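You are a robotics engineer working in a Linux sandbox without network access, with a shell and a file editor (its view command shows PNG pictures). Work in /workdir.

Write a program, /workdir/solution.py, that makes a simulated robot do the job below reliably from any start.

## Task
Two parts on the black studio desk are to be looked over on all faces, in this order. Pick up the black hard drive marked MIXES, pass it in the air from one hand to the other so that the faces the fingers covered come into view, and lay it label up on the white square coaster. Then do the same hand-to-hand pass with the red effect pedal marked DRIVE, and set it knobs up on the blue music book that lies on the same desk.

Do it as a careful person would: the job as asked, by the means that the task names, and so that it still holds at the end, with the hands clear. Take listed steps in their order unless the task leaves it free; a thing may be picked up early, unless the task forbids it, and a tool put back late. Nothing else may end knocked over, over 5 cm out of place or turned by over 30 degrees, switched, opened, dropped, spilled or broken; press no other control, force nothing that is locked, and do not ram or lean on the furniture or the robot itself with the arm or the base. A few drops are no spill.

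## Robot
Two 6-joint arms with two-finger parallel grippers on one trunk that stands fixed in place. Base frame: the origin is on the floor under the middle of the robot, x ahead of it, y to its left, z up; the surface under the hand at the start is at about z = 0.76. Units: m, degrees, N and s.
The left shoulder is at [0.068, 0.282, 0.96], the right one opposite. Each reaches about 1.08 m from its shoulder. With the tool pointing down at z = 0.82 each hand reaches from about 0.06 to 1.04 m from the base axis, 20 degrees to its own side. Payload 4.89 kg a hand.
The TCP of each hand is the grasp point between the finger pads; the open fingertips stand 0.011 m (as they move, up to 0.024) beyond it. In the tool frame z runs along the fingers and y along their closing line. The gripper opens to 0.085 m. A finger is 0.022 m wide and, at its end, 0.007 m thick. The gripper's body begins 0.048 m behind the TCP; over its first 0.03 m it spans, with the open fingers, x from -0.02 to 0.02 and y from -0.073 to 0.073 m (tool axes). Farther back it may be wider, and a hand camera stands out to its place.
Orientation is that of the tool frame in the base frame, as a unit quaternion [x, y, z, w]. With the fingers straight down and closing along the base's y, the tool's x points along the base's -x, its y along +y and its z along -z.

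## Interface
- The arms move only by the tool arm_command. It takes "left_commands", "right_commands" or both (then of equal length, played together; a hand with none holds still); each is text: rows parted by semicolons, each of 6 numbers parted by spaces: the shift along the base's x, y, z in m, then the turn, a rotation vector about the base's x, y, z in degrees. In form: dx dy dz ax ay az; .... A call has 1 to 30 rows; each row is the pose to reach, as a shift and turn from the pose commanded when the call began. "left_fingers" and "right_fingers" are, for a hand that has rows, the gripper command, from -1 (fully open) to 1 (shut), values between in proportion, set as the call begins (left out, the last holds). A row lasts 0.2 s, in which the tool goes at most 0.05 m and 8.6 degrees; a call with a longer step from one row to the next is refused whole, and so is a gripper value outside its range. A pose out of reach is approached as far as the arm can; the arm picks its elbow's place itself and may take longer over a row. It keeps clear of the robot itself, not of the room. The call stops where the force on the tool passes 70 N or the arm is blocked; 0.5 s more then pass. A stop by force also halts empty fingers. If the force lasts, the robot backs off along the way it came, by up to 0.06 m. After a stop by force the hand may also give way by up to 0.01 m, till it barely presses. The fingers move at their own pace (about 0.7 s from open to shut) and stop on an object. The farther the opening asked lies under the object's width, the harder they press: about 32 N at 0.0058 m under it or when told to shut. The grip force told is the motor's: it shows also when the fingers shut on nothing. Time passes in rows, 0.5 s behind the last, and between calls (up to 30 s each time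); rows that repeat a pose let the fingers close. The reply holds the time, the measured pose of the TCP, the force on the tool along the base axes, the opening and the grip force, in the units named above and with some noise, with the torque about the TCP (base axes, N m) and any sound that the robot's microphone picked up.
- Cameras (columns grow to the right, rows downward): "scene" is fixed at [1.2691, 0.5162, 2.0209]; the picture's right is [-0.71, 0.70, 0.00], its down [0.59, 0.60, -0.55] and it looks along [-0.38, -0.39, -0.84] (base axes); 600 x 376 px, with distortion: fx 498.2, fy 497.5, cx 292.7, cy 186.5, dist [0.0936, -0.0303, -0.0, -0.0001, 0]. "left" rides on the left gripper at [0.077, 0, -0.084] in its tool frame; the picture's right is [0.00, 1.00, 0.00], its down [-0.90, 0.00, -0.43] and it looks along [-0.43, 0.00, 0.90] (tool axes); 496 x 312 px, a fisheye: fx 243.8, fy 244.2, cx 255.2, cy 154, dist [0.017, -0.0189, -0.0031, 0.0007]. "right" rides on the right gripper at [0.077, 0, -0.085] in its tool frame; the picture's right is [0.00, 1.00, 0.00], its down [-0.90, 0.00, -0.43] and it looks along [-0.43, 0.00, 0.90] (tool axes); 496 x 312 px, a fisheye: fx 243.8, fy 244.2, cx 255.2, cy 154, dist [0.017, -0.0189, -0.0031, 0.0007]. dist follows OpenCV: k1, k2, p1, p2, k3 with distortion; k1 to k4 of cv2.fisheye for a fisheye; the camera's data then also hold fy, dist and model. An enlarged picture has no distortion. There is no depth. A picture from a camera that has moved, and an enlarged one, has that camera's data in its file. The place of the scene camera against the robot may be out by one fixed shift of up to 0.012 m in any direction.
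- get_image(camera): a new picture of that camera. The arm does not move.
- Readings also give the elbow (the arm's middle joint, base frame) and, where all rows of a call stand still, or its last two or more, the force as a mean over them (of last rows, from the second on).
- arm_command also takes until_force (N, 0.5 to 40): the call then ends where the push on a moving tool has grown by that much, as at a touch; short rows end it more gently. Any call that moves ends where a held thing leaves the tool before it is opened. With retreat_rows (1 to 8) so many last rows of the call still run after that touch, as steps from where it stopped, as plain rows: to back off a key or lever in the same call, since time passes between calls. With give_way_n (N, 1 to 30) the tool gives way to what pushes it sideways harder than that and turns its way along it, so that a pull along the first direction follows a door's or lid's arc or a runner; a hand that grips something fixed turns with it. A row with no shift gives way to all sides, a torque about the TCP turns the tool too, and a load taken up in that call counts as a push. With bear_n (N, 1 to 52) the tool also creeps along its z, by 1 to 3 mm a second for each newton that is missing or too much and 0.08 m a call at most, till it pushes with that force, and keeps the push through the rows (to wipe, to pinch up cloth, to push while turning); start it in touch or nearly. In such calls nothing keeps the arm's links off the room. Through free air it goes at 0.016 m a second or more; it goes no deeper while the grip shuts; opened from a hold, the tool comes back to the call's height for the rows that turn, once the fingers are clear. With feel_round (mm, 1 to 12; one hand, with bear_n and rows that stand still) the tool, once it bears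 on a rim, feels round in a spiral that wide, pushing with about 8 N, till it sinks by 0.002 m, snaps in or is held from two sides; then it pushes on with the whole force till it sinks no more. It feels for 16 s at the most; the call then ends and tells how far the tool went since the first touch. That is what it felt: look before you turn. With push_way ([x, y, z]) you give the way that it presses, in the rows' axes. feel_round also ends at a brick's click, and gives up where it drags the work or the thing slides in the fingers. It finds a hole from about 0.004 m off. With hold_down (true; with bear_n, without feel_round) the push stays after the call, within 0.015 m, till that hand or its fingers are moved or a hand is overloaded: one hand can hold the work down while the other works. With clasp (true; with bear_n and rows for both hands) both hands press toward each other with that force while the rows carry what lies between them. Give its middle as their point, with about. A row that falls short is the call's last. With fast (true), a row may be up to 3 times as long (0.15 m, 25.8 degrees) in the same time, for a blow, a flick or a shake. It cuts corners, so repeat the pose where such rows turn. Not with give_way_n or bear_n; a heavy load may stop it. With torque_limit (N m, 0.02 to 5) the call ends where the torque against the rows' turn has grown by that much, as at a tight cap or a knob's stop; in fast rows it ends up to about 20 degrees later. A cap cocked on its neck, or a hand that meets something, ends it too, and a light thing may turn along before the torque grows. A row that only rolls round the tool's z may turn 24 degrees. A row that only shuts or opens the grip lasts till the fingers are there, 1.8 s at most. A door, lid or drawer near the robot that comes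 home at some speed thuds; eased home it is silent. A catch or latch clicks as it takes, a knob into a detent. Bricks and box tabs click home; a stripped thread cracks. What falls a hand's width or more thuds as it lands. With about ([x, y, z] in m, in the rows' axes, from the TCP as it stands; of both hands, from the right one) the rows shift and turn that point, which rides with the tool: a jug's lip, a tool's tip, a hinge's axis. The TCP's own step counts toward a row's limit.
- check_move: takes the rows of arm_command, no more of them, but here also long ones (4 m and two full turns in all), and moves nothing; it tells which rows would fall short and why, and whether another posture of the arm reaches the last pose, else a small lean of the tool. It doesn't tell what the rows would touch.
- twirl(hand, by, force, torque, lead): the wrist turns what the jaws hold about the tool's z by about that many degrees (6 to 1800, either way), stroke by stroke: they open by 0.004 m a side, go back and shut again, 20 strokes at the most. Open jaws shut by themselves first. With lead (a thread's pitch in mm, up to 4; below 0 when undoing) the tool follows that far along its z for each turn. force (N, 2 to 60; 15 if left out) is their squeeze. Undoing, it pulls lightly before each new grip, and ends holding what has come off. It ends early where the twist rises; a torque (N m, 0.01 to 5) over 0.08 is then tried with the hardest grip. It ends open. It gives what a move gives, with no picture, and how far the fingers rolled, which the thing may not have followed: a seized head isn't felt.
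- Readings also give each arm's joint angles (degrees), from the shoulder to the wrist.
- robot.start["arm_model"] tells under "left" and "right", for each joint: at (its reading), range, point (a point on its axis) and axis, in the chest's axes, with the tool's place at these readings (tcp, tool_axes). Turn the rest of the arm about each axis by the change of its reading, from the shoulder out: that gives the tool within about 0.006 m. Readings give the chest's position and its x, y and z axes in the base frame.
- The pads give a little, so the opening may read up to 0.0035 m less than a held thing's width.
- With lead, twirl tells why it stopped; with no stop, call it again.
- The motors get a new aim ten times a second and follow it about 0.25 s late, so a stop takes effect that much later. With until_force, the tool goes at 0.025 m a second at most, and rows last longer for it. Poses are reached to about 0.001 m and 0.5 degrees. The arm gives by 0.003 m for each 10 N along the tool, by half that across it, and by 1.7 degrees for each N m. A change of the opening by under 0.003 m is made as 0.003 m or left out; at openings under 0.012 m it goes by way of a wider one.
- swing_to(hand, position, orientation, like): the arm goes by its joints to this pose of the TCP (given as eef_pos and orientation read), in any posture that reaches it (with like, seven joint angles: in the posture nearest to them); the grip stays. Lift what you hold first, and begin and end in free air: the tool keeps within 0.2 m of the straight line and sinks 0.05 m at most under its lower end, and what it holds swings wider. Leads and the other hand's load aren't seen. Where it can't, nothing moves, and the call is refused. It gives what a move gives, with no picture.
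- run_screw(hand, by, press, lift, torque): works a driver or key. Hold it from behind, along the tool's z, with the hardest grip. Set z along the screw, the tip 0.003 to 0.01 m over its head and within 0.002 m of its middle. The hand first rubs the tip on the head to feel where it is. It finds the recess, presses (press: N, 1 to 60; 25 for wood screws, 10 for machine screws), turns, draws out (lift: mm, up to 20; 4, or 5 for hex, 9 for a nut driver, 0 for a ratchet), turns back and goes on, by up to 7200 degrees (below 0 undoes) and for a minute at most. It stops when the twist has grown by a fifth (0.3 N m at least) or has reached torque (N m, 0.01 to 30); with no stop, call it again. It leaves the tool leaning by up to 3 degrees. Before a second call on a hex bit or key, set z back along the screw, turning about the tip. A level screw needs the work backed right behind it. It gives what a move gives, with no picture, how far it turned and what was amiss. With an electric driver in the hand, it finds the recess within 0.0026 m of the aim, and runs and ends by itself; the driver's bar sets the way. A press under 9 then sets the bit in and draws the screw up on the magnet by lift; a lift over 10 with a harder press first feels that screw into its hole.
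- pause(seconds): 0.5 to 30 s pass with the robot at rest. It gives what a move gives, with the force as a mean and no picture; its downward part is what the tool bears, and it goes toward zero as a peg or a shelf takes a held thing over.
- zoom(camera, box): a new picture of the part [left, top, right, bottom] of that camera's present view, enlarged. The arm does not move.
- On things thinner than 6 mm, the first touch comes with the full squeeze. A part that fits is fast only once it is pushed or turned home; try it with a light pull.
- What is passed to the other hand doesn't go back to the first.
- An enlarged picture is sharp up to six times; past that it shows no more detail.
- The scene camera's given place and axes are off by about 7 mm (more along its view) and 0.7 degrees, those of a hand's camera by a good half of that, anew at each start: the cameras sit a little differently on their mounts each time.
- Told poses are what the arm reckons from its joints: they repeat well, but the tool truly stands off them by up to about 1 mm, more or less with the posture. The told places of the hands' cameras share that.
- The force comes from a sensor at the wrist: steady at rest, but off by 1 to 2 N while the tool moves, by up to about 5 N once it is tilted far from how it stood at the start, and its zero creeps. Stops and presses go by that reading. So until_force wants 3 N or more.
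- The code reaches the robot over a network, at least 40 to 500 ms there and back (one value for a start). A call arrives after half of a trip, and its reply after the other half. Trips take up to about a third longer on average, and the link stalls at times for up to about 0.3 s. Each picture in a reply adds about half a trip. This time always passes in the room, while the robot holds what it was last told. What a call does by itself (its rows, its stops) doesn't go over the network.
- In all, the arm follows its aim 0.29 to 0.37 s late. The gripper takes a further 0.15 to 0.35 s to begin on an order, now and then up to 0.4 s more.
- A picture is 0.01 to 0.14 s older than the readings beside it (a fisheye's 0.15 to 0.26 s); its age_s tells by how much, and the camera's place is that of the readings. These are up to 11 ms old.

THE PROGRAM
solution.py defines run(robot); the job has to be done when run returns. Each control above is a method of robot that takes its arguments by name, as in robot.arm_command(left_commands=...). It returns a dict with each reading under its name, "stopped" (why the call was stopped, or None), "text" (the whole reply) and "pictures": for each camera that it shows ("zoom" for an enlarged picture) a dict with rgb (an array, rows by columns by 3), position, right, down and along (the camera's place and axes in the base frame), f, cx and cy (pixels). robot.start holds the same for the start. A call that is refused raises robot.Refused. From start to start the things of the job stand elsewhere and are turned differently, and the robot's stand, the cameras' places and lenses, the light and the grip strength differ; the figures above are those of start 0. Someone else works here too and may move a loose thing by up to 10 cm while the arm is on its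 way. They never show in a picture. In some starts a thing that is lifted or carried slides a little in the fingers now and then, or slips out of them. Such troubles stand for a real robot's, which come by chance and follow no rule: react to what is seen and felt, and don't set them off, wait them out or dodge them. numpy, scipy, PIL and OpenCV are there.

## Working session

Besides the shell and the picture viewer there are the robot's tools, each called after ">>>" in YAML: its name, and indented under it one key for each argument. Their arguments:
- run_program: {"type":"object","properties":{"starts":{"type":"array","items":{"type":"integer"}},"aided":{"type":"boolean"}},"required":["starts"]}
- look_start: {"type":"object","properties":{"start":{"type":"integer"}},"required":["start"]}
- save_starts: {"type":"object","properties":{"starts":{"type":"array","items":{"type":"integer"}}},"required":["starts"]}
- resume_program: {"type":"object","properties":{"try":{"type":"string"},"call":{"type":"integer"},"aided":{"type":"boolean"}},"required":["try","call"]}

Start 0 reads:
clock: 0.0
left_eef_pos: [0.5544, 0.3161, 1.0456]
left_orientation: [0.0, 1.0, 0.0, 0.0]
left_wrist_force: [0.0, 0.0, 0.0]
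left_ft_torque: [0.0, 0.0, 0.0]
left_gripper_width: 0.0853
left_grip_force: 0.0
left_joint angles: [-3.5, 1.0, 0.0, 103.4, 104.4, 90.0, -3.5]
left_elbow: [0.0681, 0.4132, 1.385]
right_eef_pos: [0.699, -0.2262, 0.9991]
right_orientation: [0.0, 1.0, -0.001, -0.001]
right_wrist_force: [0.0, 0.0, 0.0]
right_ft_torque: [0.0, 0.0, 0.0]
right_gripper_width: 0.0853
right_grip_force: 0.1
right_joint angles: [5.3, 24.6, 0.0, 80.9, 105.4, 90.1, 5.4]
right_elbow: [0.236, -0.397, 1.346]
chest position: [0.0, 0.0, 0.9599]
chest axes: [[1.0, -0.0002, 0.0], [0.0002, 1.0, 0.0], [0.0, 0.0, 1.0]]
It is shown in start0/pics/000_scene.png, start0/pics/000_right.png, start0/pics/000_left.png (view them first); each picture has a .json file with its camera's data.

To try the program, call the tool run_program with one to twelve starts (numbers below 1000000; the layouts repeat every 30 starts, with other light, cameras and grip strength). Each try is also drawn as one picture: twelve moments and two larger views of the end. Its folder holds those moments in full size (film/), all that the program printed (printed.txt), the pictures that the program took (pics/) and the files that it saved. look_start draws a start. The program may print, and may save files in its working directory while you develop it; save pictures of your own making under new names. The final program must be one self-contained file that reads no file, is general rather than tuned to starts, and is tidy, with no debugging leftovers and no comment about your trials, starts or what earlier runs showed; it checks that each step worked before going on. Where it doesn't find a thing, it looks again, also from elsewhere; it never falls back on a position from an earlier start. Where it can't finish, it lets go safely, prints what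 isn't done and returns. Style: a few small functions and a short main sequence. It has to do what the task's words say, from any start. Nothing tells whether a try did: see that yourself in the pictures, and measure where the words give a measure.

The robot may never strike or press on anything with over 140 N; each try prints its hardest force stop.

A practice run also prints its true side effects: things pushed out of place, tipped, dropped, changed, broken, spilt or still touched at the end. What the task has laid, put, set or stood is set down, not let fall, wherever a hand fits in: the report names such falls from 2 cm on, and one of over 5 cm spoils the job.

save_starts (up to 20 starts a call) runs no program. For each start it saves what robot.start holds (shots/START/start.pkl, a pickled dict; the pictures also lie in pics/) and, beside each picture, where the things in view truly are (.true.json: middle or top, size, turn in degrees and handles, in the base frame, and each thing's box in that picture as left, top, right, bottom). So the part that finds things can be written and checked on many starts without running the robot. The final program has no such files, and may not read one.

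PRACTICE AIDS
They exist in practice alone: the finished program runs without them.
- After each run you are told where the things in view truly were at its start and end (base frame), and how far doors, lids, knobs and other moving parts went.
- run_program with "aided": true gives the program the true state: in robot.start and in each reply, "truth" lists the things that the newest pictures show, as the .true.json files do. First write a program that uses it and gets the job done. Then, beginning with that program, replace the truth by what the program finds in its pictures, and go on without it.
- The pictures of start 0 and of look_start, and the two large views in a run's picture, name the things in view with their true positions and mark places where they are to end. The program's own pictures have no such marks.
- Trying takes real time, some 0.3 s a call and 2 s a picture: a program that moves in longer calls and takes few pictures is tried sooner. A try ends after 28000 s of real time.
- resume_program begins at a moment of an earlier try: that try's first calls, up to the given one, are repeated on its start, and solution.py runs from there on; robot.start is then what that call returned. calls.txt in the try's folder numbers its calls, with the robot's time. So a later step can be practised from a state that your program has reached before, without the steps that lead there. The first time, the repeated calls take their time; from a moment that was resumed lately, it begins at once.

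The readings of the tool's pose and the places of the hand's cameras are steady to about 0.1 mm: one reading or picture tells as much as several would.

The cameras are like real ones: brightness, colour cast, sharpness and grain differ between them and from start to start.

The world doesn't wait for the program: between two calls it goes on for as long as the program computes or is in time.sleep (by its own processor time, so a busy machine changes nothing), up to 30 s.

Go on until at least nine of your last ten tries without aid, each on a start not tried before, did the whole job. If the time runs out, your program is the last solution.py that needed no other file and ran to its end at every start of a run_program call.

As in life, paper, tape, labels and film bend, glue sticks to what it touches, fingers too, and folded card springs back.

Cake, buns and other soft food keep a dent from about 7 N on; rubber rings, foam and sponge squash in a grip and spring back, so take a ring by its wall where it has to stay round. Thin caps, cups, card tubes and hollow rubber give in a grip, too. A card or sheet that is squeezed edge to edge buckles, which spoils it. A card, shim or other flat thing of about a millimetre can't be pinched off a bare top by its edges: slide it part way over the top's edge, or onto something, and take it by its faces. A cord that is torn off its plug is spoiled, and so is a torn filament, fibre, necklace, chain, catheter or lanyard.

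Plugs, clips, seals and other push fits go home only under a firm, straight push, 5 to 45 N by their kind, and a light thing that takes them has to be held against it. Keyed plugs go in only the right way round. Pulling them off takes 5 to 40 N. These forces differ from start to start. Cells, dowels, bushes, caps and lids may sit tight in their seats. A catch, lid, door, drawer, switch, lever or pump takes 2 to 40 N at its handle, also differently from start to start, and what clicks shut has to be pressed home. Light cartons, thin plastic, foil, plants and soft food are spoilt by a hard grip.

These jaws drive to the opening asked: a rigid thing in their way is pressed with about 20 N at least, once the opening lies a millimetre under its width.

```bash
cd /workdir; ls -laR . | head -50; cat start0/pics/*.json; nproc; free -g; python3 -V; python3 -c "import cv2, numpy, scipy; print(cv2.__version__, numpy.__version__, scipy.__version__)"
```

```text
.:
total 16
drwxr-xr-x  4 agent agent 4096 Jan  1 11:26 .
drwxr-xr-x 22 root  root  4096 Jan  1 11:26 ..
drwxr-xr-x  2 agent agent 4096 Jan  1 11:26 pics
drwxr-xr-x  3 agent agent 4096 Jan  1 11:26 start0

./pics:
total 8
drwxr-xr-x 2 agent agent 4096 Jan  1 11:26 .
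drwxr-xr-x 4 agent agent 4096 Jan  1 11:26 ..

./start0:
total 12
drwxr-xr-x 3 agent agent 4096 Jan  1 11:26 .
drwxr-xr-x 4 agent agent 4096 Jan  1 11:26 ..
drwxr-xr-x 2 agent agent 4096 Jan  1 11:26 pics

./start0/pics:
total 856
drwxr-xr-x 2 agent agent   4096 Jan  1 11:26 .
drwxr-xr-x 3 agent agent   4096 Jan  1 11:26 ..
-rw-r--r-- 1 agent agent    272 Jan  1  1970 000_left.json
-rw-r--r-- 1 agent agent 254902 Jan  1  1970 000_left.png
-rw-r--r-- 1 agent agent    273 Jan  1  1970 000_right.json
-rw-r--r-- 1 agent agent 239759 Jan  1  1970 000_right.png
-rw-r--r-- 1 agent agent    271 Jan  1  1970 000_scene.json
-rw-r--r-- 1 agent agent 352902 Jan  1  1970 000_scene.png
{"position": [0.4766, 0.3161, 1.1299], "right": [0.0018, 1.0, 0.0003], "down": [0.9025, -0.0018, 0.4306], "along": [0.4306, -0.0005, -0.9025], "f": 243.8, "cx": 255.2, "cy": 154.0, "fy": 244.2, "dist": [0.017, -0.0189, -0.0031, 0.0007], "model": "fisheye", "age_s": 0.229}{"position": [0.6223, -0.2263, 1.0829], "right": [0.0021, 1.0, -0.0011], "down": [0.9035, -0.0014, 0.4287], "along": [0.4287, -0.002, -0.9035], "f": 243.8, "cx": 255.2, "cy": 154.0, "fy": 244.2, "dist": [0.017, -0.0189, -0.0031, 0.0007], "model": "fisheye", "age_s": 0.244}{"position": [1.2691, 0.5162, 2.0209], "right": [-0.7141, 0.7, 0.0], "down": [0.5851, 0.5969, -0.5489], "along": [-0.3843, -0.392, -0.8359], "f": 498.2, "cx": 292.7, "cy": 186.5, "fy": 497.5, "dist": [0.0936, -0.0303, -0.0, -0.0001, 0], "model": "radial", "age_s": 0.043}2
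               total        used        free      shared  buff/cache   available
Mem:               3           0           3           0           0           3
Swap:              0           0           0
Python 3.13.15
4.12.0 2.3.5 1.16.1
```

View /workdir/start0/pics/000_scene.png

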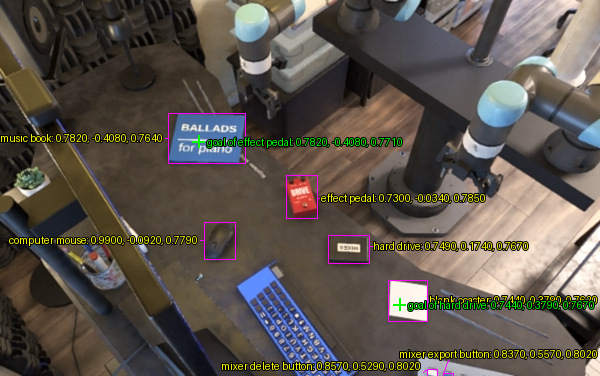

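View /workdir/start0/pics/000_right.png

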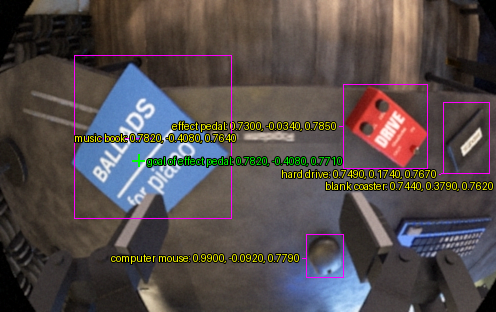

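View /workdir/start0/pics/000_left.png

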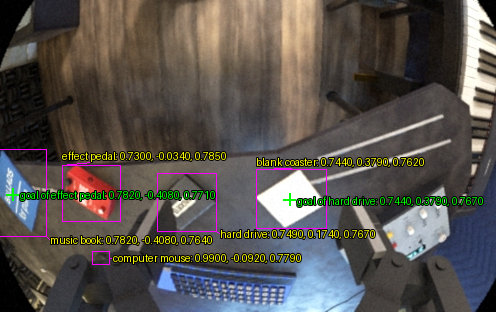

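>>> save_starts:
  starts: [0,1,2,3,4,5,6,7,8,9,10,11,12,13,14,15,16,17,18,19]

```text
shots/0: start.pkl, pics/000_scene.true.json, pics/000_right.true.json, pics/000_left.true.json
shots/1: start.pkl, pics/000_scene.true.json, pics/000_right.true.json, pics/000_left.true.json
shots/2: start.pkl, pics/000_scene.true.json, pics/000_right.true.json, pics/000_left.true.json
shots/3: start.pkl, pics/000_scene.true.json, pics/000_right.true.json, pics/000_left.true.json
shots/4: start.pkl, pics/000_scene.true.json, pics/000_right.true.json, pics/000_left.true.json
shots/5: start.pkl, pics/000_scene.true.json, pics/000_right.true.json, pics/000_left.true.json
shots/6: start.pkl, pics/000_scene.true.json, pics/000_right.true.json, pics/000_left.true.json
shots/7: start.pkl, pics/000_scene.true.json, pics/000_right.true.json, pics/000_left.true.json
shots/8: start.pkl, pics/000_scene.true.json, pics/000_right.true.json, pics/000_left.true.json
shots/9: start.pkl, pics/000_scene.true.json, pics/000_right.true.json, pics/000_left.true.json
shots/10: start.pkl, pics/000_scene.true.json, pics/000_right.true.json, pics/000_left.true.json
shots/11: start.pkl, pics/000_scene.true.json, pics/000_right.true.json, pics/000_left.true.json
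shots/12: start.pkl, pics/000_scene.true.json, pics/000_right.true.json, pics/000_left.true.json
shots/13: start.pkl, pics/000_scene.true.json, pics/000_right.true.json, pics/000_left.true.json
shots/14: start.pkl, pics/000_scene.true.json, pics/000_right.true.json, pics/000_left.true.json
shots/15: start.pkl, pics/000_scene.true.json, pics/000_right.true.json, pics/000_left.true.json
shots/16: start.pkl, pics/000_scene.true.json, pics/000_right.true.json, pics/000_left.true.json
shots/17: start.pkl, pics/000_scene.true.json, pics/000_right.true.json, pics/000_left.true.json
shots/18: start.pkl, pics/000_scene.true.json, pics/000_right.true.json, pics/000_left.true.json
shots/19: start.pkl, pics/000_scene.true.json, pics/000_right.true.json, pics/000_left.true.json
```

```bash
cd /workdir; ls -R shots/0; cat shots/0/pics/000_scene.true.json; echo; python3 -c "
import pickle,pprint,numpy as np
d=pickle.load(open('shots/0/start.pkl','rb'))
def show(x,ind=0):
    if isinstance(x,dict):
        for k,v in x.items():
            if isinstance(v,(dict,)):
                print(' '*ind+str(k)+':'); show(v,ind+2)
            elif isinstance(v,np.ndarray) and v.size>20: print(' '*ind+str(k),v.shape,v.dtype)
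            else: print(' '*ind+str(k),repr(v))
show(d)
"
```

```text
shots/0:
pics
start.pkl

shots/0/pics:
000_left.json
000_left.png
000_left.true.json
000_right.json
000_right.png
000_right.true.json
000_scene.json
000_scene.png
000_scene.true.json
{"time_s": 0.0, "things": [{"name": "hard drive", "centre": [0.749, 0.174, 0.767], "size": [0.11, 0.078, 0.015], "yaw": -47.0, "tilt": 0, "foot_top_z": [0.76, 0.775], "box": [328, 235, 369, 263]}, {"name": "blank coaster", "centre": [0.744, 0.379, 0.762], "size": [0.095, 0.095, 0.004], "yaw": 127.0, "tilt": 0, "foot_top_z": [0.76, 0.764], "box": [388, 280, 427, 321]}, {"name": "effect pedal", "centre": [0.73, -0.034, 0.785], "size": [0.066, 0.115, 0.05], "yaw": 150.0, "tilt": 0, "foot_top_z": [0.76, 0.81], "box": [286, 175, 317, 218]}, {"name": "music book", "centre": [0.782, -0.408, 0.764], "size": [0.22, 0.19, 0.008], "yaw": 134.0, "tilt": 0, "foot_top_z": [0.76, 0.768], "box": [168, 113, 245, 163]}, {"name": "computer mouse", "centre": [0.99, -0.092, 0.779], "size": [0.063, 0.112, 0.038], "yaw": -70.0, "tilt": 0, "foot_top_z": [0.76, 0.798], "box": [204, 222, 235, 259]}, {"name": "mixer delete button", "centre": [0.857, 0.529, 0.802], "handles": [[0.857, 0.529, 0.806]], "moves": "slides", "axis": [0.0, 0.0, -1.0], "now": -0.0, "shut_open": [0.0, 0.003], "box": [427, 369, 437, 377]}, {"name": "mixer export button", "centre": [0.837, 0.557, 0.802], "handles": [[0.837, 0.557, 0.806]], "moves": "slides", "axis": [0.0, 0.0, -1.0], "now": -0.0, "shut_open": [0.0, 0.003], "box": [443, 373, 453, 379]}]}
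stopped None
text 'clock: 0.0\nleft_eef_pos: [0.5544, 0.3161, 1.0456]\nleft_orientation: [0.0, 1.0, 0.0, 0.0]\nleft_wrist_force: [0.0, 0.0, 0.0]\nleft_ft_torque: [0.0, 0.0, 0.0]\nleft_gripper_width: 0.0853\nleft_grip_force: 0.0\nleft_joint angles: [-3.5, 1.0, 0.0, 103.4, 104.4, 90.0, -3.5]\nleft_elbow: [0.0681, 0.4132, 1.385]\nright_eef_pos: [0.699, -0.2262, 0.9991]\nright_orientation: [0.0, 1.0, -0.001, -0.001]\nright_wrist_force: [0.0, 0.0, 0.0]\nright_ft_torque: [0.0, 0.0, 0.0]\nright_gripper_width: 0.0853\nright_grip_force: 0.1\nright_joint angles: [5.3, 24.6, 0.0, 80.9, 105.4, 90.1, 5.4]\nright_elbow: [0.236, -0.397, 1.346]\nchest position: [0.0, 0.0, 0.9599]\nchest axes: [[1.0, -0.0002, 0.0], [0.0002, 1.0, 0.0], [0.0, 0.0, 1.0]]'
clock 0.0
left_eef_pos [0.5544, 0.3161, 1.0456]
left_orientation [0.0, 1.0, 0.0, 0.0]
left_wrist_force [0.0, 0.0, 0.0]
left_ft_torque [0.0, 0.0, 0.0]
left_gripper_width 0.0853
left_grip_force 0.0
left_joint angles [-3.5, 1.0, 0.0, 103.4, 104.4, 90.0, -3.5]
left_elbow [0.0681, 0.4132, 1.385]
right_eef_pos [0.699, -0.2262, 0.9991]
right_orientation [0.0, 1.0, -0.001, -0.001]
right_wrist_force [0.0, 0.0, 0.0]
right_ft_torque [0.0, 0.0, 0.0]
right_gripper_width 0.0853
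right_grip_force 0.1
right_joint angles [5.3, 24.6, 0.0, 80.9, 105.4, 90.1, 5.4]
right_elbow [0.236, -0.397, 1.346]
chest position [0.0, 0.0, 0.9599]
chest axes [[1.0, -0.0002, 0.0], [0.0002, 1.0, 0.0], [0.0, 0.0, 1.0]]
pictures:
  scene:
    position array([1.2691, 0.5162, 2.0209])
    right array([-0.7141,  0.7   ,  0.    ])
    down array([ 0.5851,  0.5969, -0.5489])
    along array([-0.3843, -0.392 , -0.8359])
    f 498.2
    cx 292.7
    cy 186.5
    fy 497.5
    dist array([ 0.0936, -0.0303, -0.    , -0.0001,  0.    ])
    model 'radial'
    age_s 0.043
    rgb (376, 600, 3) uint8
  right:
    position array([ 0.6223, -0.2263,  1.0829])
    right array([ 0.0021,  1.    , -0.0011])
    down array([ 0.9035, -0.0014,  0.4287])
    along array([ 0.4287, -0.002 , -0.9035])
    f 243.8
    cx 255.2
    cy 154.0
    fy 244.2
    dist array([ 0.017 , -0.0189, -0.0031,  0.0007])
    model 'fisheye'
    age_s 0.244
    rgb (312, 496, 3) uint8
  left:
    position array([0.4766, 0.3161, 1.1299])
    right array([1.8e-03, 1.0e+00, 3.0e-04])
    down array([ 0.9025, -0.0018,  0.4306])
    along array([ 4.306e-01, -5.000e-04, -9.025e-01])
    f 243.8
    cx 255.2
    cy 154.0
    fy 244.2
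    dist array([ 0.017 , -0.0189, -0.0031,  0.0007])
    model 'fisheye'
    age_s 0.229
    rgb (312, 496, 3) uint8
arm_model:
  left:
    at [-3.53, 0.99, 0.0, 103.39, 104.39, 89.99, -3.54]
    range [[-170.0, 170.0], [-95.0, 112.0], [0.0, 0.0], [2.0, 164.0], [-66.0, 273.0], [-170.0, 170.0], [-175.0, 175.0]]
    point [[0.06, 0.42, 0.0], [0.0685, 0.2823, 0.0], [0.0685, 0.2823, 0.0], [0.0678, 0.4135, 0.4249], [0.4468, 0.4368, 0.3276], [0.4546, 0.3101, 0.3276], [0.5544, 0.3162, 0.2276]]
    axis [[0.0, 0.0, -1.0], [-0.0615, 0.9981, 0.0], [0.0, 0.0, 0.0], [-0.0615, 0.9981, 0.0], [0.0615, -0.9981, 0.0], [0.9981, 0.0615, 0.0002], [-0.0002, 0.0001, 1.0]]
    slides [False, False, False, False, False, False, False]
    tcp [0.5545, 0.3162, 0.0855]
    tool_axes [[-1.0, 0.0001, -0.0002], [0.0001, 1.0, -0.0001], [0.0002, -0.0001, -1.0]]
  right:
    at [5.34, 24.62, 0.0, 80.91, 105.42, 90.07, 5.35]
    range [[-170.0, 170.0], [-95.0, 112.0], [0.0, 0.0], [2.0, 164.0], [-66.0, 273.0], [-170.0, 170.0], [-175.0, 175.0]]
    point [[0.06, -0.42, 0.0], [0.0472, -0.2826, 0.0], [0.0472, -0.2826, 0.0], [0.2357, -0.3965, 0.3864], [0.6117, -0.3614, 0.2814], [0.5999, -0.2349, 0.2814], [0.6993, -0.2258, 0.1812]]
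    axis [[0.0, 0.0, 1.0], [-0.0931, 0.9957, 0.0], [0.0, 0.0, 0.0], [-0.0931, 0.9957, 0.0], [0.0931, -0.9957, 0.0], [-0.9957, -0.0931, 0.0019], [-0.0018, -0.0013, -1.0]]
    slides [False, False, False, False, False, False, False]
    tcp [0.699, -0.226, 0.0391]
    tool_axes [[-1.0, 0.0002, 0.0018], [0.0002, 1.0, -0.0013], [-0.0018, -0.0013, -1.0]]
```

>>> save_starts:
  starts: [20,21,22,23,24,25,26,27,28,29]

```text
shots/20: start.pkl, pics/000_scene.true.json, pics/000_right.true.json, pics/000_left.true.json
shots/21: start.pkl, pics/000_scene.true.json, pics/000_right.true.json, pics/000_left.true.json
shots/22: start.pkl, pics/000_scene.true.json, pics/000_right.true.json, pics/000_left.true.json
shots/23: start.pkl, pics/000_scene.true.json, pics/000_right.true.json, pics/000_left.true.json
shots/24: start.pkl, pics/000_scene.true.json, pics/000_right.true.json, pics/000_left.true.json
shots/25: start.pkl, pics/000_scene.true.json, pics/000_right.true.json, pics/000_left.true.json
shots/26: start.pkl, pics/000_scene.true.json, pics/000_right.true.json, pics/000_left.true.json
shots/27: start.pkl, pics/000_scene.true.json, pics/000_right.true.json, pics/000_left.true.json
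shots/28: start.pkl, pics/000_scene.true.json, pics/000_right.true.json, pics/000_left.true.json
shots/29: start.pkl, pics/000_scene.true.json, pics/000_right.true.json, pics/000_left.true.json
```

```bash
cd /workdir; cat > lsall.py <<'E'
import pickle,json,numpy as np,glob,os
for s in range(30):
    if not os.path.exists(f'shots/{s}/start.pkl'): continue
    d=pickle.load(open(f'shots/{s}/start.pkl','rb'))
    T={}
    for c in ['scene','left','right']:
        for t in json.load(open(f'shots/{s}/pics/000_{c}.true.json'))['things']:
            T.setdefault(t['name'],t)
    print(s,'L',d['left_eef_pos'],'R',d['right_eef_pos'],'chest',d['chest position'],'scene',d['pictures']['scene']['position'],d['pictures']['scene']['rgb'].shape,d['pictures']['left']['rgb'].shape,d['pictures']['left']['model'])
    for n,t in T.items():
        if 'size' in t: print('    ',n,t['centre'],t['size'],t['yaw'],t['foot_top_z'])
        else: print('    ',n,t['centre'])
E
python3 lsall.py
```

```text
0 L [0.5544, 0.3161, 1.0456] R [0.699, -0.2262, 0.9991] chest [0.0, 0.0, 0.9599] scene [1.2691 0.5162 2.0209] (376, 600, 3) (312, 496, 3) fisheye
     hard drive [0.749, 0.174, 0.767] [0.11, 0.078, 0.015] -47.0 [0.76, 0.775]
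     blank coaster [0.744, 0.379, 0.762] [0.095, 0.095, 0.004] 127.0 [0.76, 0.764]
     effect pedal [0.73, -0.034, 0.785] [0.066, 0.115, 0.05] 150.0 [0.76, 0.81]
     music book [0.782, -0.408, 0.764] [0.22, 0.19, 0.008] 134.0 [0.76, 0.768]
     computer mouse [0.99, -0.092, 0.779] [0.063, 0.112, 0.038] -70.0 [0.76, 0.798]
     mixer delete button [0.857, 0.529, 0.802]
     mixer export button [0.837, 0.557, 0.802]
1 L [0.6756, 0.2553, 0.9878] R [0.5387, -0.1556, 1.0332] chest [0.0, 0.0, 0.9601] scene [ 1.0681 -0.6372  1.5599] (376, 600, 3) (312, 496, 3) fisheye
     hard drive [0.687, 0.201, 0.767] [0.11, 0.078, 0.015] -158.0 [0.76, 0.775]
     blank coaster [0.716, 0.337, 0.762] [0.095, 0.095, 0.004] -49.0 [0.76, 0.764]
     effect pedal [0.656, -0.045, 0.785] [0.066, 0.115, 0.05] -66.0 [0.76, 0.81]
     music book [0.709, -0.36, 0.764] [0.22, 0.19, 0.008] -131.0 [0.76, 0.768]
     keyboard space button [0.866, 0.271, 0.781]
     keyboard enter button [0.841, 0.092, 0.781]
     computer keyboard [0.905, 0.225, 0.772] [0.355, 0.135, 0.025] -98.0 [0.76, 0.785]
     mixer delete button [0.757, 0.529, 0.802]
     mixer export button [0.737, 0.557, 0.802]
     mixer play button [0.792, 0.553, 0.802]
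     mixer click button [0.717, 0.586, 0.802]
     mixer stop button [0.772, 0.582, 0.802]
     mixer record button [0.752, 0.611, 0.802]
     mixer monitor knob [0.85, 0.594, 0.813]
     mixer main fader [0.704, 0.637, 0.808]
     computer mouse [0.89, -0.15, 0.779] [0.063, 0.112, 0.038] -70.0 [0.76, 0.798]
2 L [0.647, 0.1976, 1.0688] R [0.5602, -0.358, 1.0717] chest [0.0002, 0.0001, 0.96] scene [ 0.8747 -0.5884  1.6871] (376, 600, 3) (312, 496, 3) fisheye
     hard drive [0.611, -0.048, 0.767] [0.11, 0.078, 0.015] 87.0 [0.76, 0.775]
     blank coaster [0.7, 0.211, 0.762] [0.095, 0.095, 0.004] -45.0 [0.76, 0.764]
     effect pedal [0.633, -0.205, 0.785] [0.066, 0.115, 0.05] -163.0 [0.76, 0.81]
     music book [0.674, -0.451, 0.764] [0.22, 0.19, 0.008] -92.0 [0.76, 0.768]
     keyboard enter button [0.841, 0.092, 0.781]
     keyboard space button [0.866, 0.271, 0.781]
     computer keyboard [0.905, 0.225, 0.772] [0.355, 0.135, 0.025] -98.0 [0.76, 0.785]
     mixer delete button [0.757, 0.529, 0.802]
     computer mouse [0.89, -0.342, 0.779] [0.063, 0.112, 0.038] -70.0 [0.76, 0.798]
     power conditioner main switch [1.016, 0.015, 0.911]
3 L [0.5815, 0.2153, 1.0468] R [0.6867, -0.2454, 1.0439] chest [-0.0, -0.0, 0.9601] scene [1.1195 0.5961 1.4121] (376, 600, 3) (312, 496, 3) fisheye
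     hard drive [0.604, 0.151, 0.767] [0.11, 0.078, 0.015] -69.0 [0.76, 0.775]
     blank coaster [0.732, 0.305, 0.762] [0.095, 0.095, 0.004] 57.0 [0.76, 0.764]
     effect pedal [0.776, -0.061, 0.785] [0.066, 0.115, 0.05] 2.0 [0.76, 0.81]
     music book [0.727, -0.374, 0.764] [0.22, 0.19, 0.008] -60.0 [0.76, 0.768]
     computer mouse [0.89, -0.133, 0.779] [0.063, 0.112, 0.038] -70.0 [0.76, 0.798]
     keyboard enter button [0.841, 0.092, 0.781]
     keyboard space button [0.866, 0.271, 0.781]
     note box [1.08, -0.19, 0.915] [0.09, 0.04, 0.07] -90.0 [0.88, 0.95]
     computer keyboard [0.905, 0.225, 0.772] [0.355, 0.135, 0.025] -98.0 [0.76, 0.785]
     desk clock [1.1, -0.285, 0.917] [0.07, 0.03, 0.075] -100.0 [0.88, 0.955]
     mixer delete button [0.757, 0.529, 0.802]
     power conditioner main switch [1.016, 0.015, 0.911]
     mixer export button [0.737, 0.557, 0.802]
4 L [0.6096, 0.2218, 1.092] R [0.674, -0.3461, 0.986] chest [-0.0, 0.0, 0.96] scene [1.1405 0.5327 1.4526] (376, 600, 3) (312, 496, 3) fisheye
     hard drive [0.691, 0.263, 0.767] [0.11, 0.078, 0.015] 97.0 [0.76, 0.775]
     blank coaster [0.828, 0.082, 0.762] [0.095, 0.095, 0.004] 65.0 [0.76, 0.764]
     effect pedal [0.693, 0.081, 0.785] [0.066, 0.115, 0.05] 2.0 [0.76, 0.81]
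     music book [0.785, -0.423, 0.764] [0.22, 0.19, 0.008] 171.0 [0.76, 0.768]
     computer mouse [1.021, -0.19, 0.779] [0.063, 0.112, 0.038] -70.0 [0.76, 0.798]
5 L [0.6764, 0.1714, 0.996] R [0.6108, -0.3715, 1.0608] chest [-0.0001, 0.0001, 0.9598] scene [1.1417 0.5852 1.5069] (376, 600, 3) (312, 496, 3) fisheye
     hard drive [0.75, -0.007, 0.767] [0.11, 0.078, 0.015] -2.0 [0.76, 0.775]
     blank coaster [0.74, 0.31, 0.762] [0.095, 0.095, 0.004] 134.0 [0.76, 0.764]
     effect pedal [0.7, -0.158, 0.785] [0.066, 0.115, 0.05] -46.0 [0.76, 0.81]
     music book [0.809, -0.489, 0.764] [0.22, 0.19, 0.008] 155.0 [0.76, 0.768]
     keyboard space button [0.916, 0.221, 0.781]
     keyboard enter button [0.891, 0.042, 0.781]
     computer keyboard [0.955, 0.175, 0.772] [0.355, 0.135, 0.025] -98.0 [0.76, 0.785]
     mixer delete button [0.807, 0.479, 0.802]
     mixer export button [0.787, 0.507, 0.802]
     computer mouse [0.874, -0.24, 0.779] [0.063, 0.112, 0.038] -70.0 [0.76, 0.798]
     mixer play button [0.842, 0.503, 0.802]
     mixer click button [0.767, 0.536, 0.802]
     mixer stop button [0.822, 0.532, 0.802]
     power conditioner main switch [1.066, -0.035, 0.911]
6 L [0.6031, 0.3225, 1.0854] R [0.64, -0.2209, 1.0695] chest [-0.0001, 0.0002, 0.9599] scene [ 0.8998 -0.6028  1.6567] (376, 600, 3) (312, 496, 3) fisheye
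     hard drive [0.746, 0.122, 0.767] [0.11, 0.078, 0.015] -106.0 [0.76, 0.775]
     blank coaster [0.638, 0.375, 0.762] [0.095, 0.095, 0.004] 73.0 [0.76, 0.764]
     effect pedal [0.637, -0.085, 0.785] [0.066, 0.115, 0.05] 52.0 [0.76, 0.81]
     music book [0.669, -0.365, 0.764] [0.22, 0.19, 0.008] 114.0 [0.76, 0.768]
     mixer delete button [0.757, 0.529, 0.802]
     computer mouse [0.89, -0.151, 0.779] [0.063, 0.112, 0.038] -70.0 [0.76, 0.798]
     mixer export button [0.737, 0.557, 0.802]
     mixer click button [0.717, 0.586, 0.802]
     keyboard space button [0.866, 0.271, 0.781]
     mixer play button [0.792, 0.553, 0.802]
     mixer stop button [0.772, 0.582, 0.802]
     mixer record button [0.752, 0.611, 0.802]
     mixer main fader [0.704, 0.637, 0.808]
     mixer piano fader [0.661, 0.653, 0.808]
     computer keyboard [0.905, 0.225, 0.772] [0.355, 0.135, 0.025] -98.0 [0.76, 0.785]
     keyboard enter button [0.841, 0.092, 0.781]
7 L [0.6205, 0.3646, 1.0511] R [0.5975, -0.1872, 1.0084] chest [-0.0001, 0.0001, 0.9599] scene [ 0.9229 -0.711   1.5139] (376, 600, 3) (312, 496, 3) fisheye
     hard drive [0.705, 0.262, 0.767] [0.11, 0.078, 0.015] 157.0 [0.76, 0.775]
     blank coaster [0.69, 0.387, 0.762] [0.095, 0.095, 0.004] -90.0 [0.76, 0.764]
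     effect pedal [0.651, 0.07, 0.785] [0.066, 0.115, 0.05] 49.0 [0.76, 0.81]
     music book [0.729, -0.301, 0.764] [0.22, 0.19, 0.008] 48.0 [0.76, 0.768]
     mixer delete button [0.757, 0.529, 0.802]
     mixer export button [0.737, 0.557, 0.802]
     mixer click button [0.717, 0.586, 0.802]
     mixer play button [0.792, 0.553, 0.802]
     mixer stop button [0.772, 0.582, 0.802]
     mixer record button [0.752, 0.611, 0.802]
     mixer main fader [0.704, 0.637, 0.808]
     keyboard space button [0.866, 0.271, 0.781]
     mixer piano fader [0.661, 0.653, 0.808]
     computer mouse [0.89, -0.053, 0.779] [0.063, 0.112, 0.038] -70.0 [0.76, 0.798]
     mixer monitor knob [0.85, 0.594, 0.813]
     mixer mic fader [0.64, 0.685, 0.808]
8 L [0.5491, 0.1134, 1.0088] R [0.5417, -0.4468, 1.0626] chest [0.0001, 0.0, 0.96] scene [ 0.8357 -0.7127  1.6462] (376, 600, 3) (312, 496, 3) fisheye
     hard drive [0.677, -0.081, 0.767] [0.11, 0.078, 0.015] -132.0 [0.76, 0.775]
     blank coaster [0.631, 0.207, 0.762] [0.095, 0.095, 0.004] 21.0 [0.76, 0.764]
     effect pedal [0.659, -0.285, 0.785] [0.066, 0.115, 0.05] -93.0 [0.76, 0.81]
     music book [0.681, -0.466, 0.764] [0.22, 0.19, 0.008] -80.0 [0.76, 0.768]
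     keyboard enter button [0.841, 0.093, 0.781]
     desk microphone [0.69, -0.78, 0.927] [0.12, 0.12, 0.335] -90.0 [0.76, 1.095]
     keyboard space button [0.866, 0.271, 0.781]
     computer keyboard [0.905, 0.225, 0.772] [0.355, 0.135, 0.025] -98.0 [0.76, 0.785]
9 L [0.5786, 0.211, 1.0282] R [0.5126, -0.2275, 1.0212] chest [-0.0, -0.0001, 0.9599] scene [0.9444 0.6412 1.5261] (376, 600, 3) (312, 496, 3) fisheye
     hard drive [0.734, 0.015, 0.767] [0.11, 0.078, 0.015] 131.0 [0.76, 0.775]
     blank coaster [0.667, 0.365, 0.762] [0.095, 0.095, 0.004] -108.0 [0.76, 0.764]
     effect pedal [0.669, -0.14, 0.785] [0.066, 0.115, 0.05] 109.0 [0.76, 0.81]
     music book [0.693, -0.358, 0.764] [0.22, 0.19, 0.008] 75.0 [0.76, 0.768]
     keyboard enter button [0.841, 0.092, 0.781]
     keyboard space button [0.866, 0.271, 0.781]
     computer keyboard [0.905, 0.225, 0.772] [0.355, 0.135, 0.025] -98.0 [0.76, 0.785]
     mixer delete button [0.757, 0.529, 0.802]
     mixer export button [0.737, 0.557, 0.802]
10 L [0.616, 0.2645, 1.0008] R [0.5922, -0.2908, 1.0515] chest [0.0001, -0.0, 0.9601] scene [ 1.0982 -0.526   1.6858] (376, 600, 3) (312, 496, 3) fisheye
     hard drive [0.681, 0.096, 0.767] [0.11, 0.078, 0.015] 56.0 [0.76, 0.775]
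     blank coaster [0.699, 0.283, 0.762] [0.095, 0.095, 0.004] 107.0 [0.76, 0.764]
     effect pedal [0.745, -0.102, 0.785] [0.066, 0.115, 0.05] 28.0 [0.76, 0.81]
     music book [0.728, -0.433, 0.764] [0.22, 0.19, 0.008] -125.0 [0.76, 0.768]
     mixer delete button [0.807, 0.479, 0.802]
     mixer export button [0.787, 0.507, 0.802]
     mixer click button [0.767, 0.536, 0.802]
     keyboard space button [0.916, 0.221, 0.781]
     mixer play button [0.842, 0.503, 0.802]
     mixer stop button [0.822, 0.532, 0.802]
     mixer main fader [0.754, 0.587, 0.808]
     mixer piano fader [0.711, 0.603, 0.808]
     mixer record button [0.802, 0.561, 0.802]
     keyboard enter button [0.891, 0.042, 0.781]
     computer keyboard [0.955, 0.175, 0.772] [0.355, 0.135, 0.025] -98.0 [0.76, 0.785]
     mixer mic fader [0.69, 0.634, 0.808]
11 L [0.5061, 0.24, 1.0483] R [0.6467, -0.2758, 0.9906] chest [-0.0001, -0.0, 0.96] scene [1.0807 0.3865 1.6974] (376, 600, 3) (312, 496, 3) fisheye
     hard drive [0.727, 0.203, 0.767] [0.11, 0.078, 0.015] -54.0 [0.76, 0.775]
     blank coaster [0.646, 0.37, 0.762] [0.095, 0.095, 0.004] -148.0 [0.76, 0.764]
     effect pedal [0.723, 0.011, 0.785] [0.066, 0.115, 0.05] 51.0 [0.76, 0.81]
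     music book [0.716, -0.4, 0.764] [0.22, 0.19, 0.008] -116.0 [0.76, 0.768]
     computer mouse [0.89, -0.053, 0.779] [0.063, 0.112, 0.038] -70.0 [0.76, 0.798]
     note box [1.08, -0.19, 0.915] [0.09, 0.04, 0.07] -90.0 [0.88, 0.95]
     keyboard space button [0.866, 0.271, 0.781]
12 L [0.5553, 0.0752, 1.0292] R [0.4994, -0.3842, 1.0109] chest [-0.0001, -0.0001, 0.9601] scene [1.0558 0.4411 1.4419] (376, 600, 3) (312, 496, 3) fisheye
     hard drive [0.742, -0.069, 0.767] [0.11, 0.078, 0.015] -73.0 [0.76, 0.775]
     blank coaster [0.791, 0.117, 0.762] [0.095, 0.095, 0.004] -26.0 [0.76, 0.764]
     effect pedal [0.857, -0.239, 0.785] [0.066, 0.115, 0.05] 138.0 [0.76, 0.81]
     music book [0.793, -0.467, 0.764] [0.22, 0.19, 0.008] 82.0 [0.76, 0.768]
13 L [0.5483, 0.1168, 1.0705] R [0.5476, -0.4796, 1.0047] chest [0.0, -0.0, 0.96] scene [1.142  0.1941 1.6314] (376, 600, 3) (312, 496, 3) fisheye
     hard drive [0.738, -0.075, 0.767] [0.11, 0.078, 0.015] 139.0 [0.76, 0.775]
     blank coaster [0.666, 0.211, 0.762] [0.095, 0.095, 0.004] 27.0 [0.76, 0.764]
     effect pedal [0.666, -0.301, 0.785] [0.066, 0.115, 0.05] 127.0 [0.76, 0.81]
     music book [0.73, -0.49, 0.764] [0.22, 0.19, 0.008] -90.0 [0.76, 0.768]
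     desk microphone [0.69, -0.78, 0.927] [0.12, 0.12, 0.335] -90.0 [0.76, 1.095]
     keyboard enter button [0.841, 0.092, 0.781]
     computer mouse [0.89, -0.35, 0.779] [0.063, 0.112, 0.038] -70.0 [0.76, 0.798]
14 L [0.5477, 0.1181, 1.0041] R [0.5381, -0.3038, 1.0536] chest [-0.0, -0.0001, 0.96] scene [ 0.9382 -0.7154  1.6499] (376, 600, 3) (312, 496, 3) fisheye
     hard drive [0.624, 0.002, 0.767] [0.11, 0.078, 0.015] 86.0 [0.76, 0.775]
     blank coaster [0.626, 0.23, 0.762] [0.095, 0.095, 0.004] -13.0 [0.76, 0.764]
     effect pedal [0.731, -0.172, 0.785] [0.066, 0.115, 0.05] 1.0 [0.76, 0.81]
     music book [0.754, -0.474, 0.764] [0.22, 0.19, 0.008] -12.0 [0.76, 0.768]
     keyboard enter button [0.841, 0.043, 0.781]
     keyboard space button [0.866, 0.221, 0.781]
     computer keyboard [0.905, 0.175, 0.772] [0.355, 0.135, 0.025] -98.0 [0.76, 0.785]
     computer mouse [0.89, -0.296, 0.779] [0.063, 0.112, 0.038] -70.0 [0.76, 0.798]
15 L [0.536, 0.1655, 1.069] R [0.6693, -0.3937, 1.0337] chest [0.0, -0.0001, 0.9601] scene [1.2045 0.4975 1.4265] (376, 600, 3) (312, 496, 3) fisheye
     hard drive [0.742, 0.142, 0.767] [0.11, 0.078, 0.015] -27.0 [0.76, 0.775]
     blank coaster [0.697, 0.314, 0.762] [0.095, 0.095, 0.004] -77.0 [0.76, 0.764]
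     effect pedal [0.773, -0.19, 0.785] [0.066, 0.115, 0.05] 29.0 [0.76, 0.81]
     music book [0.711, -0.417, 0.764] [0.22, 0.19, 0.008] -101.0 [0.76, 0.768]
     desk microphone [0.74, -0.78, 0.927] [0.12, 0.12, 0.335] -90.0 [0.76, 1.095]
16 L [0.6006, 0.0551, 0.9928] R [0.4183, -0.4814, 1.0453] chest [-0.0002, 0.0, 0.96] scene [ 0.9781 -0.7197  1.6513] (376, 600, 3) (312, 496, 3) fisheye
     hard drive [0.797, -0.104, 0.767] [0.11, 0.078, 0.015] 116.0 [0.76, 0.775]
     blank coaster [0.659, -0.098, 0.762] [0.095, 0.095, 0.004] 91.0 [0.76, 0.764]
     effect pedal [0.718, -0.376, 0.785] [0.066, 0.115, 0.05] -105.0 [0.76, 0.81]
     music book [0.78, -0.563, 0.764] [0.22, 0.19, 0.008] -90.0 [0.76, 0.768]
     keyboard enter button [0.891, 0.043, 0.781]
     keyboard space button [0.916, 0.221, 0.781]
     computer keyboard [0.955, 0.175, 0.772] [0.355, 0.135, 0.025] -98.0 [0.76, 0.785]
17 L [0.5836, 0.2529, 1.0185] R [0.6545, -0.3582, 1.0583] chest [0.0002, -0.0, 0.9599] scene [1.1783 0.3918 1.5332] (376, 600, 3) (312, 496, 3) fisheye
     hard drive [0.614, 0.094, 0.767] [0.11, 0.078, 0.015] 103.0 [0.76, 0.775]
     blank coaster [0.623, 0.27, 0.762] [0.095, 0.095, 0.004] 97.0 [0.76, 0.764]
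     effect pedal [0.667, -0.17, 0.785] [0.066, 0.115, 0.05] 18.0 [0.76, 0.81]
     music book [0.733, -0.397, 0.764] [0.22, 0.19, 0.008] 136.0 [0.76, 0.768]
     keyboard space button [0.866, 0.271, 0.781]
     computer mouse [0.846, -0.19, 0.779] [0.063, 0.112, 0.038] -70.0 [0.76, 0.798]
     keyboard enter button [0.841, 0.092, 0.781]
     mixer delete button [0.757, 0.529, 0.802]
     mixer export button [0.737, 0.557, 0.802]
     computer keyboard [0.905, 0.225, 0.772] [0.355, 0.135, 0.025] -98.0 [0.76, 0.785]
     mixer click button [0.717, 0.586, 0.802]
     mixer play button [0.792, 0.553, 0.802]
     mixer stop button [0.772, 0.582, 0.802]
     desk microphone [0.69, -0.78, 0.927] [0.12, 0.12, 0.335] -90.0 [0.76, 1.095]
18 L [0.6419, 0.0804, 1.0001] R [0.4646, -0.413, 1.0442] chest [-0.0001, 0.0, 0.96] scene [1.1706 0.3906 1.4242] (376, 600, 3) (312, 496, 3) fisheye
     hard drive [0.705, -0.067, 0.767] [0.11, 0.078, 0.015] 152.0 [0.76, 0.775]
     blank coaster [0.734, 0.173, 0.762] [0.095, 0.095, 0.004] -71.0 [0.76, 0.764]
     effect pedal [0.698, -0.293, 0.785] [0.066, 0.115, 0.05] 34.0 [0.76, 0.81]
     music book [0.73, -0.544, 0.764] [0.22, 0.19, 0.008] -90.0 [0.76, 0.768]
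     keyboard enter button [0.841, 0.043, 0.781]
     keyboard space button [0.866, 0.221, 0.781]
     computer keyboard [0.905, 0.175, 0.772] [0.355, 0.135, 0.025] -98.0 [0.76, 0.785]
     power conditioner main switch [1.016, -0.035, 0.911]
19 L [0.5697, 0.189, 1.0378] R [0.5301, -0.3023, 1.0172] chest [-0.0001, 0.0001, 0.9599] scene [1.1956 0.5679 1.7382] (376, 600, 3) (312, 496, 3) fisheye
     hard drive [0.819, 0.007, 0.767] [0.11, 0.078, 0.015] -1.0 [0.76, 0.775]
     blank coaster [0.803, 0.11, 0.762] [0.095, 0.095, 0.004] 175.0 [0.76, 0.764]
     effect pedal [0.746, -0.12, 0.785] [0.066, 0.115, 0.05] -83.0 [0.76, 0.81]
     music book [0.756, -0.326, 0.764] [0.22, 0.19, 0.008] -179.0 [0.76, 0.768]
20 L [0.6321, 0.1065, 0.9945] R [0.4983, -0.3646, 0.9891] chest [0.0, 0.0003, 0.96] scene [1.0572 0.4691 1.4544] (376, 600, 3) (312, 496, 3) fisheye
     hard drive [0.722, -0.035, 0.767] [0.11, 0.078, 0.015] 103.0 [0.76, 0.775]
     blank coaster [0.685, 0.22, 0.762] [0.095, 0.095, 0.004] -147.0 [0.76, 0.764]
     effect pedal [0.683, -0.244, 0.785] [0.066, 0.115, 0.05] 2.0 [0.76, 0.81]
     music book [0.665, -0.452, 0.764] [0.22, 0.19, 0.008] 101.0 [0.76, 0.768]
     keyboard enter button [0.841, 0.043, 0.781]
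     keyboard space button [0.866, 0.221, 0.781]
     computer keyboard [0.905, 0.175, 0.772] [0.355, 0.135, 0.025] -98.0 [0.76, 0.785]
     power conditioner main switch [1.016, -0.035, 0.911]
     mixer delete button [0.757, 0.479, 0.802]
     computer mouse [0.89, -0.355, 0.779] [0.063, 0.112, 0.038] -70.0 [0.76, 0.798]
21 L [0.6715, 0.2925, 1.0795] R [0.6449, -0.3736, 1.0598] chest [0.0, 0.0001, 0.9599] scene [1.1671 0.628  1.8592] (376, 600, 3) (312, 496, 3) fisheye
     hard drive [0.656, 0.14, 0.767] [0.11, 0.078, 0.015] 54.0 [0.76, 0.775]
     blank coaster [0.676, 0.265, 0.762] [0.095, 0.095, 0.004] 97.0 [0.76, 0.764]
     effect pedal [0.61, -0.142, 0.785] [0.066, 0.115, 0.05] 173.0 [0.76, 0.81]
     music book [0.722, -0.411, 0.764] [0.22, 0.19, 0.008] -46.0 [0.76, 0.768]
     mixer delete button [0.757, 0.479, 0.802]
     mixer export button [0.737, 0.507, 0.802]
     keyboard space button [0.866, 0.221, 0.781]
     mixer play button [0.792, 0.503, 0.802]
     mixer click button [0.717, 0.536, 0.802]
     mixer stop button [0.772, 0.532, 0.802]
     mixer record button [0.752, 0.561, 0.802]
     mixer main fader [0.704, 0.587, 0.808]
     computer keyboard [0.905, 0.175, 0.772] [0.355, 0.135, 0.025] -98.0 [0.76, 0.785]
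     mixer monitor knob [0.85, 0.544, 0.813]
     mixer piano fader [0.661, 0.603, 0.808]
     keyboard enter button [0.841, 0.042, 0.781]
22 L [0.5811, 0.1667, 1.0947] R [0.6104, -0.31, 1.0309] chest [0.0, 0.0, 0.9601] scene [ 0.9533 -0.7107  1.6205] (376, 600, 3) (312, 496, 3) fisheye
     hard drive [0.763, 0.104, 0.767] [0.11, 0.078, 0.015] 46.0 [0.76, 0.775]
     blank coaster [0.681, 0.279, 0.762] [0.095, 0.095, 0.004] 132.0 [0.76, 0.764]
     effect pedal [0.683, -0.182, 0.785] [0.066, 0.115, 0.05] 99.0 [0.76, 0.81]
     music book [0.739, -0.448, 0.764] [0.22, 0.19, 0.008] -80.0 [0.76, 0.768]
     computer mouse [0.882, -0.24, 0.779] [0.063, 0.112, 0.038] -70.0 [0.76, 0.798]
23 L [0.5403, 0.1475, 1.0198] R [0.5087, -0.3074, 1.0162] chest [-0.0002, 0.0001, 0.9599] scene [0.8325 0.6703 1.5142] (376, 600, 3) (312, 496, 3) fisheye
     hard drive [0.691, 0.042, 0.767] [0.11, 0.078, 0.015] 151.0 [0.76, 0.775]
     blank coaster [0.655, 0.32, 0.762] [0.095, 0.095, 0.004] -85.0 [0.76, 0.764]
     effect pedal [0.726, -0.117, 0.785] [0.066, 0.115, 0.05] 148.0 [0.76, 0.81]
     music book [0.755, -0.446, 0.764] [0.22, 0.19, 0.008] 170.0 [0.76, 0.768]
     keyboard enter button [0.891, 0.093, 0.781]
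24 L [0.6149, 0.1468, 0.9926] R [0.6301, -0.3964, 1.0214] chest [-0.0001, -0.0001, 0.9599] scene [1.0117 0.3652 1.5847] (376, 600, 3) (312, 496, 3) fisheye
     hard drive [0.706, -0.02, 0.767] [0.11, 0.078, 0.015] 147.0 [0.76, 0.775]
     blank coaster [0.707, 0.193, 0.762] [0.095, 0.095, 0.004] -38.0 [0.76, 0.764]
     effect pedal [0.704, -0.218, 0.785] [0.066, 0.115, 0.05] -53.0 [0.76, 0.81]
     music book [0.686, -0.478, 0.764] [0.22, 0.19, 0.008] 74.0 [0.76, 0.768]
     keyboard enter button [0.841, 0.092, 0.781]
     keyboard space button [0.866, 0.271, 0.781]
     computer mouse [0.89, -0.334, 0.779] [0.063, 0.112, 0.038] -70.0 [0.76, 0.798]
     computer keyboard [0.905, 0.225, 0.772] [0.355, 0.135, 0.025] -98.0 [0.76, 0.785]
     desk microphone [0.69, -0.78, 0.927] [0.12, 0.12, 0.335] -90.0 [0.76, 1.095]
     power conditioner main switch [1.016, 0.015, 0.911]
25 L [0.629, 0.2856, 1.0185] R [0.6706, -0.1675, 1.0169] chest [0.0001, 0.0001, 0.9599] scene [1.124  0.538  1.4672] (376, 600, 3) (312, 496, 3) fisheye
     hard drive [0.603, 0.231, 0.767] [0.11, 0.078, 0.015] 108.0 [0.76, 0.775]
     blank coaster [0.69, 0.348, 0.762] [0.095, 0.095, 0.004] -90.0 [0.76, 0.764]
     effect pedal [0.608, -0.093, 0.785] [0.066, 0.115, 0.05] -174.0 [0.76, 0.81]
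     music book [0.696, -0.329, 0.764] [0.22, 0.19, 0.008] -112.0 [0.76, 0.768]
     mixer delete button [0.757, 0.479, 0.802]
     mixer export button [0.737, 0.507, 0.802]
     computer mouse [0.89, -0.092, 0.779] [0.063, 0.112, 0.038] -70.0 [0.76, 0.798]
     keyboard space button [0.866, 0.221, 0.781]
     mixer click button [0.717, 0.536, 0.802]
     mixer play button [0.792, 0.503, 0.802]
     mixer stop button [0.772, 0.532, 0.802]
     keyboard enter button [0.841, 0.042, 0.781]
     mixer record button [0.752, 0.561, 0.802]
     mixer main fader [0.704, 0.587, 0.808]
     mixer piano fader [0.661, 0.603, 0.808]
     power conditioner main switch [1.016, -0.035, 0.911]
26 L [0.7069, 0.2311, 1.0027] R [0.5481, -0.2887, 1.0708] chest [-0.0, 0.0, 0.9599] scene [ 0.757  -0.7391  1.6812] (376, 600, 3) (312, 496, 3) fisheye
     hard drive [0.733, -0.006, 0.767] [0.11, 0.078, 0.015] -131.0 [0.76, 0.775]
     blank coaster [0.602, 0.283, 0.762] [0.095, 0.095, 0.004] -134.0 [0.76, 0.764]
     effect pedal [0.65, -0.266, 0.785] [0.066, 0.115, 0.05] -138.0 [0.76, 0.81]
     music book [0.73, -0.485, 0.764] [0.22, 0.19, 0.008] -90.0 [0.76, 0.768]
     keyboard space button [0.866, 0.271, 0.781]
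     keyboard enter button [0.841, 0.093, 0.781]
     computer keyboard [0.905, 0.225, 0.772] [0.355, 0.135, 0.025] -98.0 [0.76, 0.785]
     mixer delete button [0.757, 0.529, 0.802]
     mixer export button [0.737, 0.558, 0.802]
     mixer play button [0.792, 0.554, 0.802]
     mixer click button [0.717, 0.586, 0.802]
     mixer stop button [0.772, 0.582, 0.802]
     tablet computer [1.123, 0.26, 1.001] [0.255, 0.008, 0.165] -86.0 [0.932, 1.07]
     tablet stand [1.122, 0.26, 0.971] [0.25, 0.115, 0.091] -86.0 [0.926, 1.017]
     mixer record button [0.752, 0.611, 0.802]
     mixer monitor knob [0.85, 0.594, 0.813]
27 L [0.5395, 0.1514, 0.9972] R [0.5555, -0.382, 1.0405] chest [-0.0001, 0.0, 0.9599] scene [ 1.1092 -0.7028  1.509 ] (376, 600, 3) (312, 496, 3) fisheye
     hard drive [0.711, -0.014, 0.767] [0.11, 0.078, 0.015] 73.0 [0.76, 0.775]
     blank coaster [0.688, 0.199, 0.762] [0.095, 0.095, 0.004] -107.0 [0.76, 0.764]
     effect pedal [0.667, -0.232, 0.785] [0.066, 0.115, 0.05] 156.0 [0.76, 0.81]
     music book [0.708, -0.478, 0.764] [0.22, 0.19, 0.008] -94.0 [0.76, 0.768]
     keyboard enter button [0.841, 0.092, 0.781]
     keyboard space button [0.866, 0.271, 0.781]
     computer mouse [0.89, -0.316, 0.779] [0.063, 0.112, 0.038] -70.0 [0.76, 0.798]
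     desk microphone [0.69, -0.78, 0.927] [0.12, 0.12, 0.335] -90.0 [0.76, 1.095]
     computer keyboard [0.905, 0.225, 0.772] [0.355, 0.135, 0.025] -98.0 [0.76, 0.785]
28 L [0.6239, 0.4065, 1.087] R [0.5566, -0.0653, 1.0125] chest [-0.0002, -0.0, 0.9599] scene [1.1038 0.1423 1.5808] (376, 600, 3) (312, 496, 3) fisheye
     hard drive [0.606, 0.171, 0.767] [0.11, 0.078, 0.015] 42.0 [0.76, 0.775]
     blank coaster [0.653, 0.32, 0.762] [0.095, 0.095, 0.004] -124.0 [0.76, 0.764]
     effect pedal [0.752, 0.158, 0.785] [0.066, 0.115, 0.05] 12.0 [0.76, 0.81]
     music book [0.649, -0.138, 0.764] [0.22, 0.19, 0.008] 92.0 [0.76, 0.768]
     mixer delete button [0.757, 0.479, 0.802]
     mixer export button [0.737, 0.507, 0.802]
     mixer click button [0.717, 0.536, 0.802]
     mixer main fader [0.704, 0.587, 0.808]
     mixer piano fader [0.661, 0.603, 0.808]
     mixer play button [0.792, 0.503, 0.802]
     mixer stop button [0.772, 0.532, 0.802]
     mixer record button [0.752, 0.561, 0.802]
     mixer mic fader [0.64, 0.635, 0.808]
     mixer phantom power switch [0.746, 0.636, 0.814]
     desk mixer [0.75, 0.59, 0.781] [0.26, 0.19, 0.043] -55.0 [0.76, 0.803]
     mixer monitor knob [0.85, 0.544, 0.813]
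29 L [0.5965, 0.1512, 1.021] R [0.7089, -0.3773, 1.0281] chest [-0.0, 0.0001, 0.9601] scene [0.9777 0.3554 1.5508] (376, 600, 3) (312, 496, 3) fisheye
     hard drive [0.731, -0.022, 0.767] [0.11, 0.078, 0.015] -53.0 [0.76, 0.775]
     blank coaster [0.659, 0.136, 0.762] [0.095, 0.095, 0.004] 5.0 [0.76, 0.764]
     effect pedal [0.792, -0.211, 0.785] [0.066, 0.115, 0.05] 112.0 [0.76, 0.81]
     music book [0.733, -0.411, 0.764] [0.22, 0.19, 0.008] 173.0 [0.76, 0.768]
     computer mouse [0.94, -0.347, 0.779] [0.063, 0.112, 0.038] -70.0 [0.76, 0.798]
     keyboard enter button [0.891, 0.092, 0.781]
     desk microphone [0.74, -0.78, 0.927] [0.12, 0.12, 0.335] -90.0 [0.76, 1.095]
     keyboard space button [0.916, 0.271, 0.781]
     computer keyboard [0.955, 0.225, 0.772] [0.355, 0.135, 0.025] -98.0 [0.76, 0.785]
```

```bash
cd /workdir; mkdir -p my; cat > sheet.py <<'E'
import pickle,numpy as np,cv2
for cam in ['scene','left','right']:
  for k in range(3):
    ims=[]
    for s in range(k*10,k*10+10):
        d=pickle.load(open(f'shots/{s}/start.pkl','rb'))
        im=d['pictures'][cam]['rgb'][...,::-1].copy()
        cv2.putText(im,str(s),(5,25),0,0.9,(0,255,255),2)
        ims.append(im)
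    ims+= [np.zeros_like(ims[0])]*2
    cv2.imwrite(f'my/{cam}{k}.png',np.vstack([np.hstack(ims[i*3:i*3+3]) for i in range(4)]))
E
python3 sheet.py
```

```text
(no output)
```

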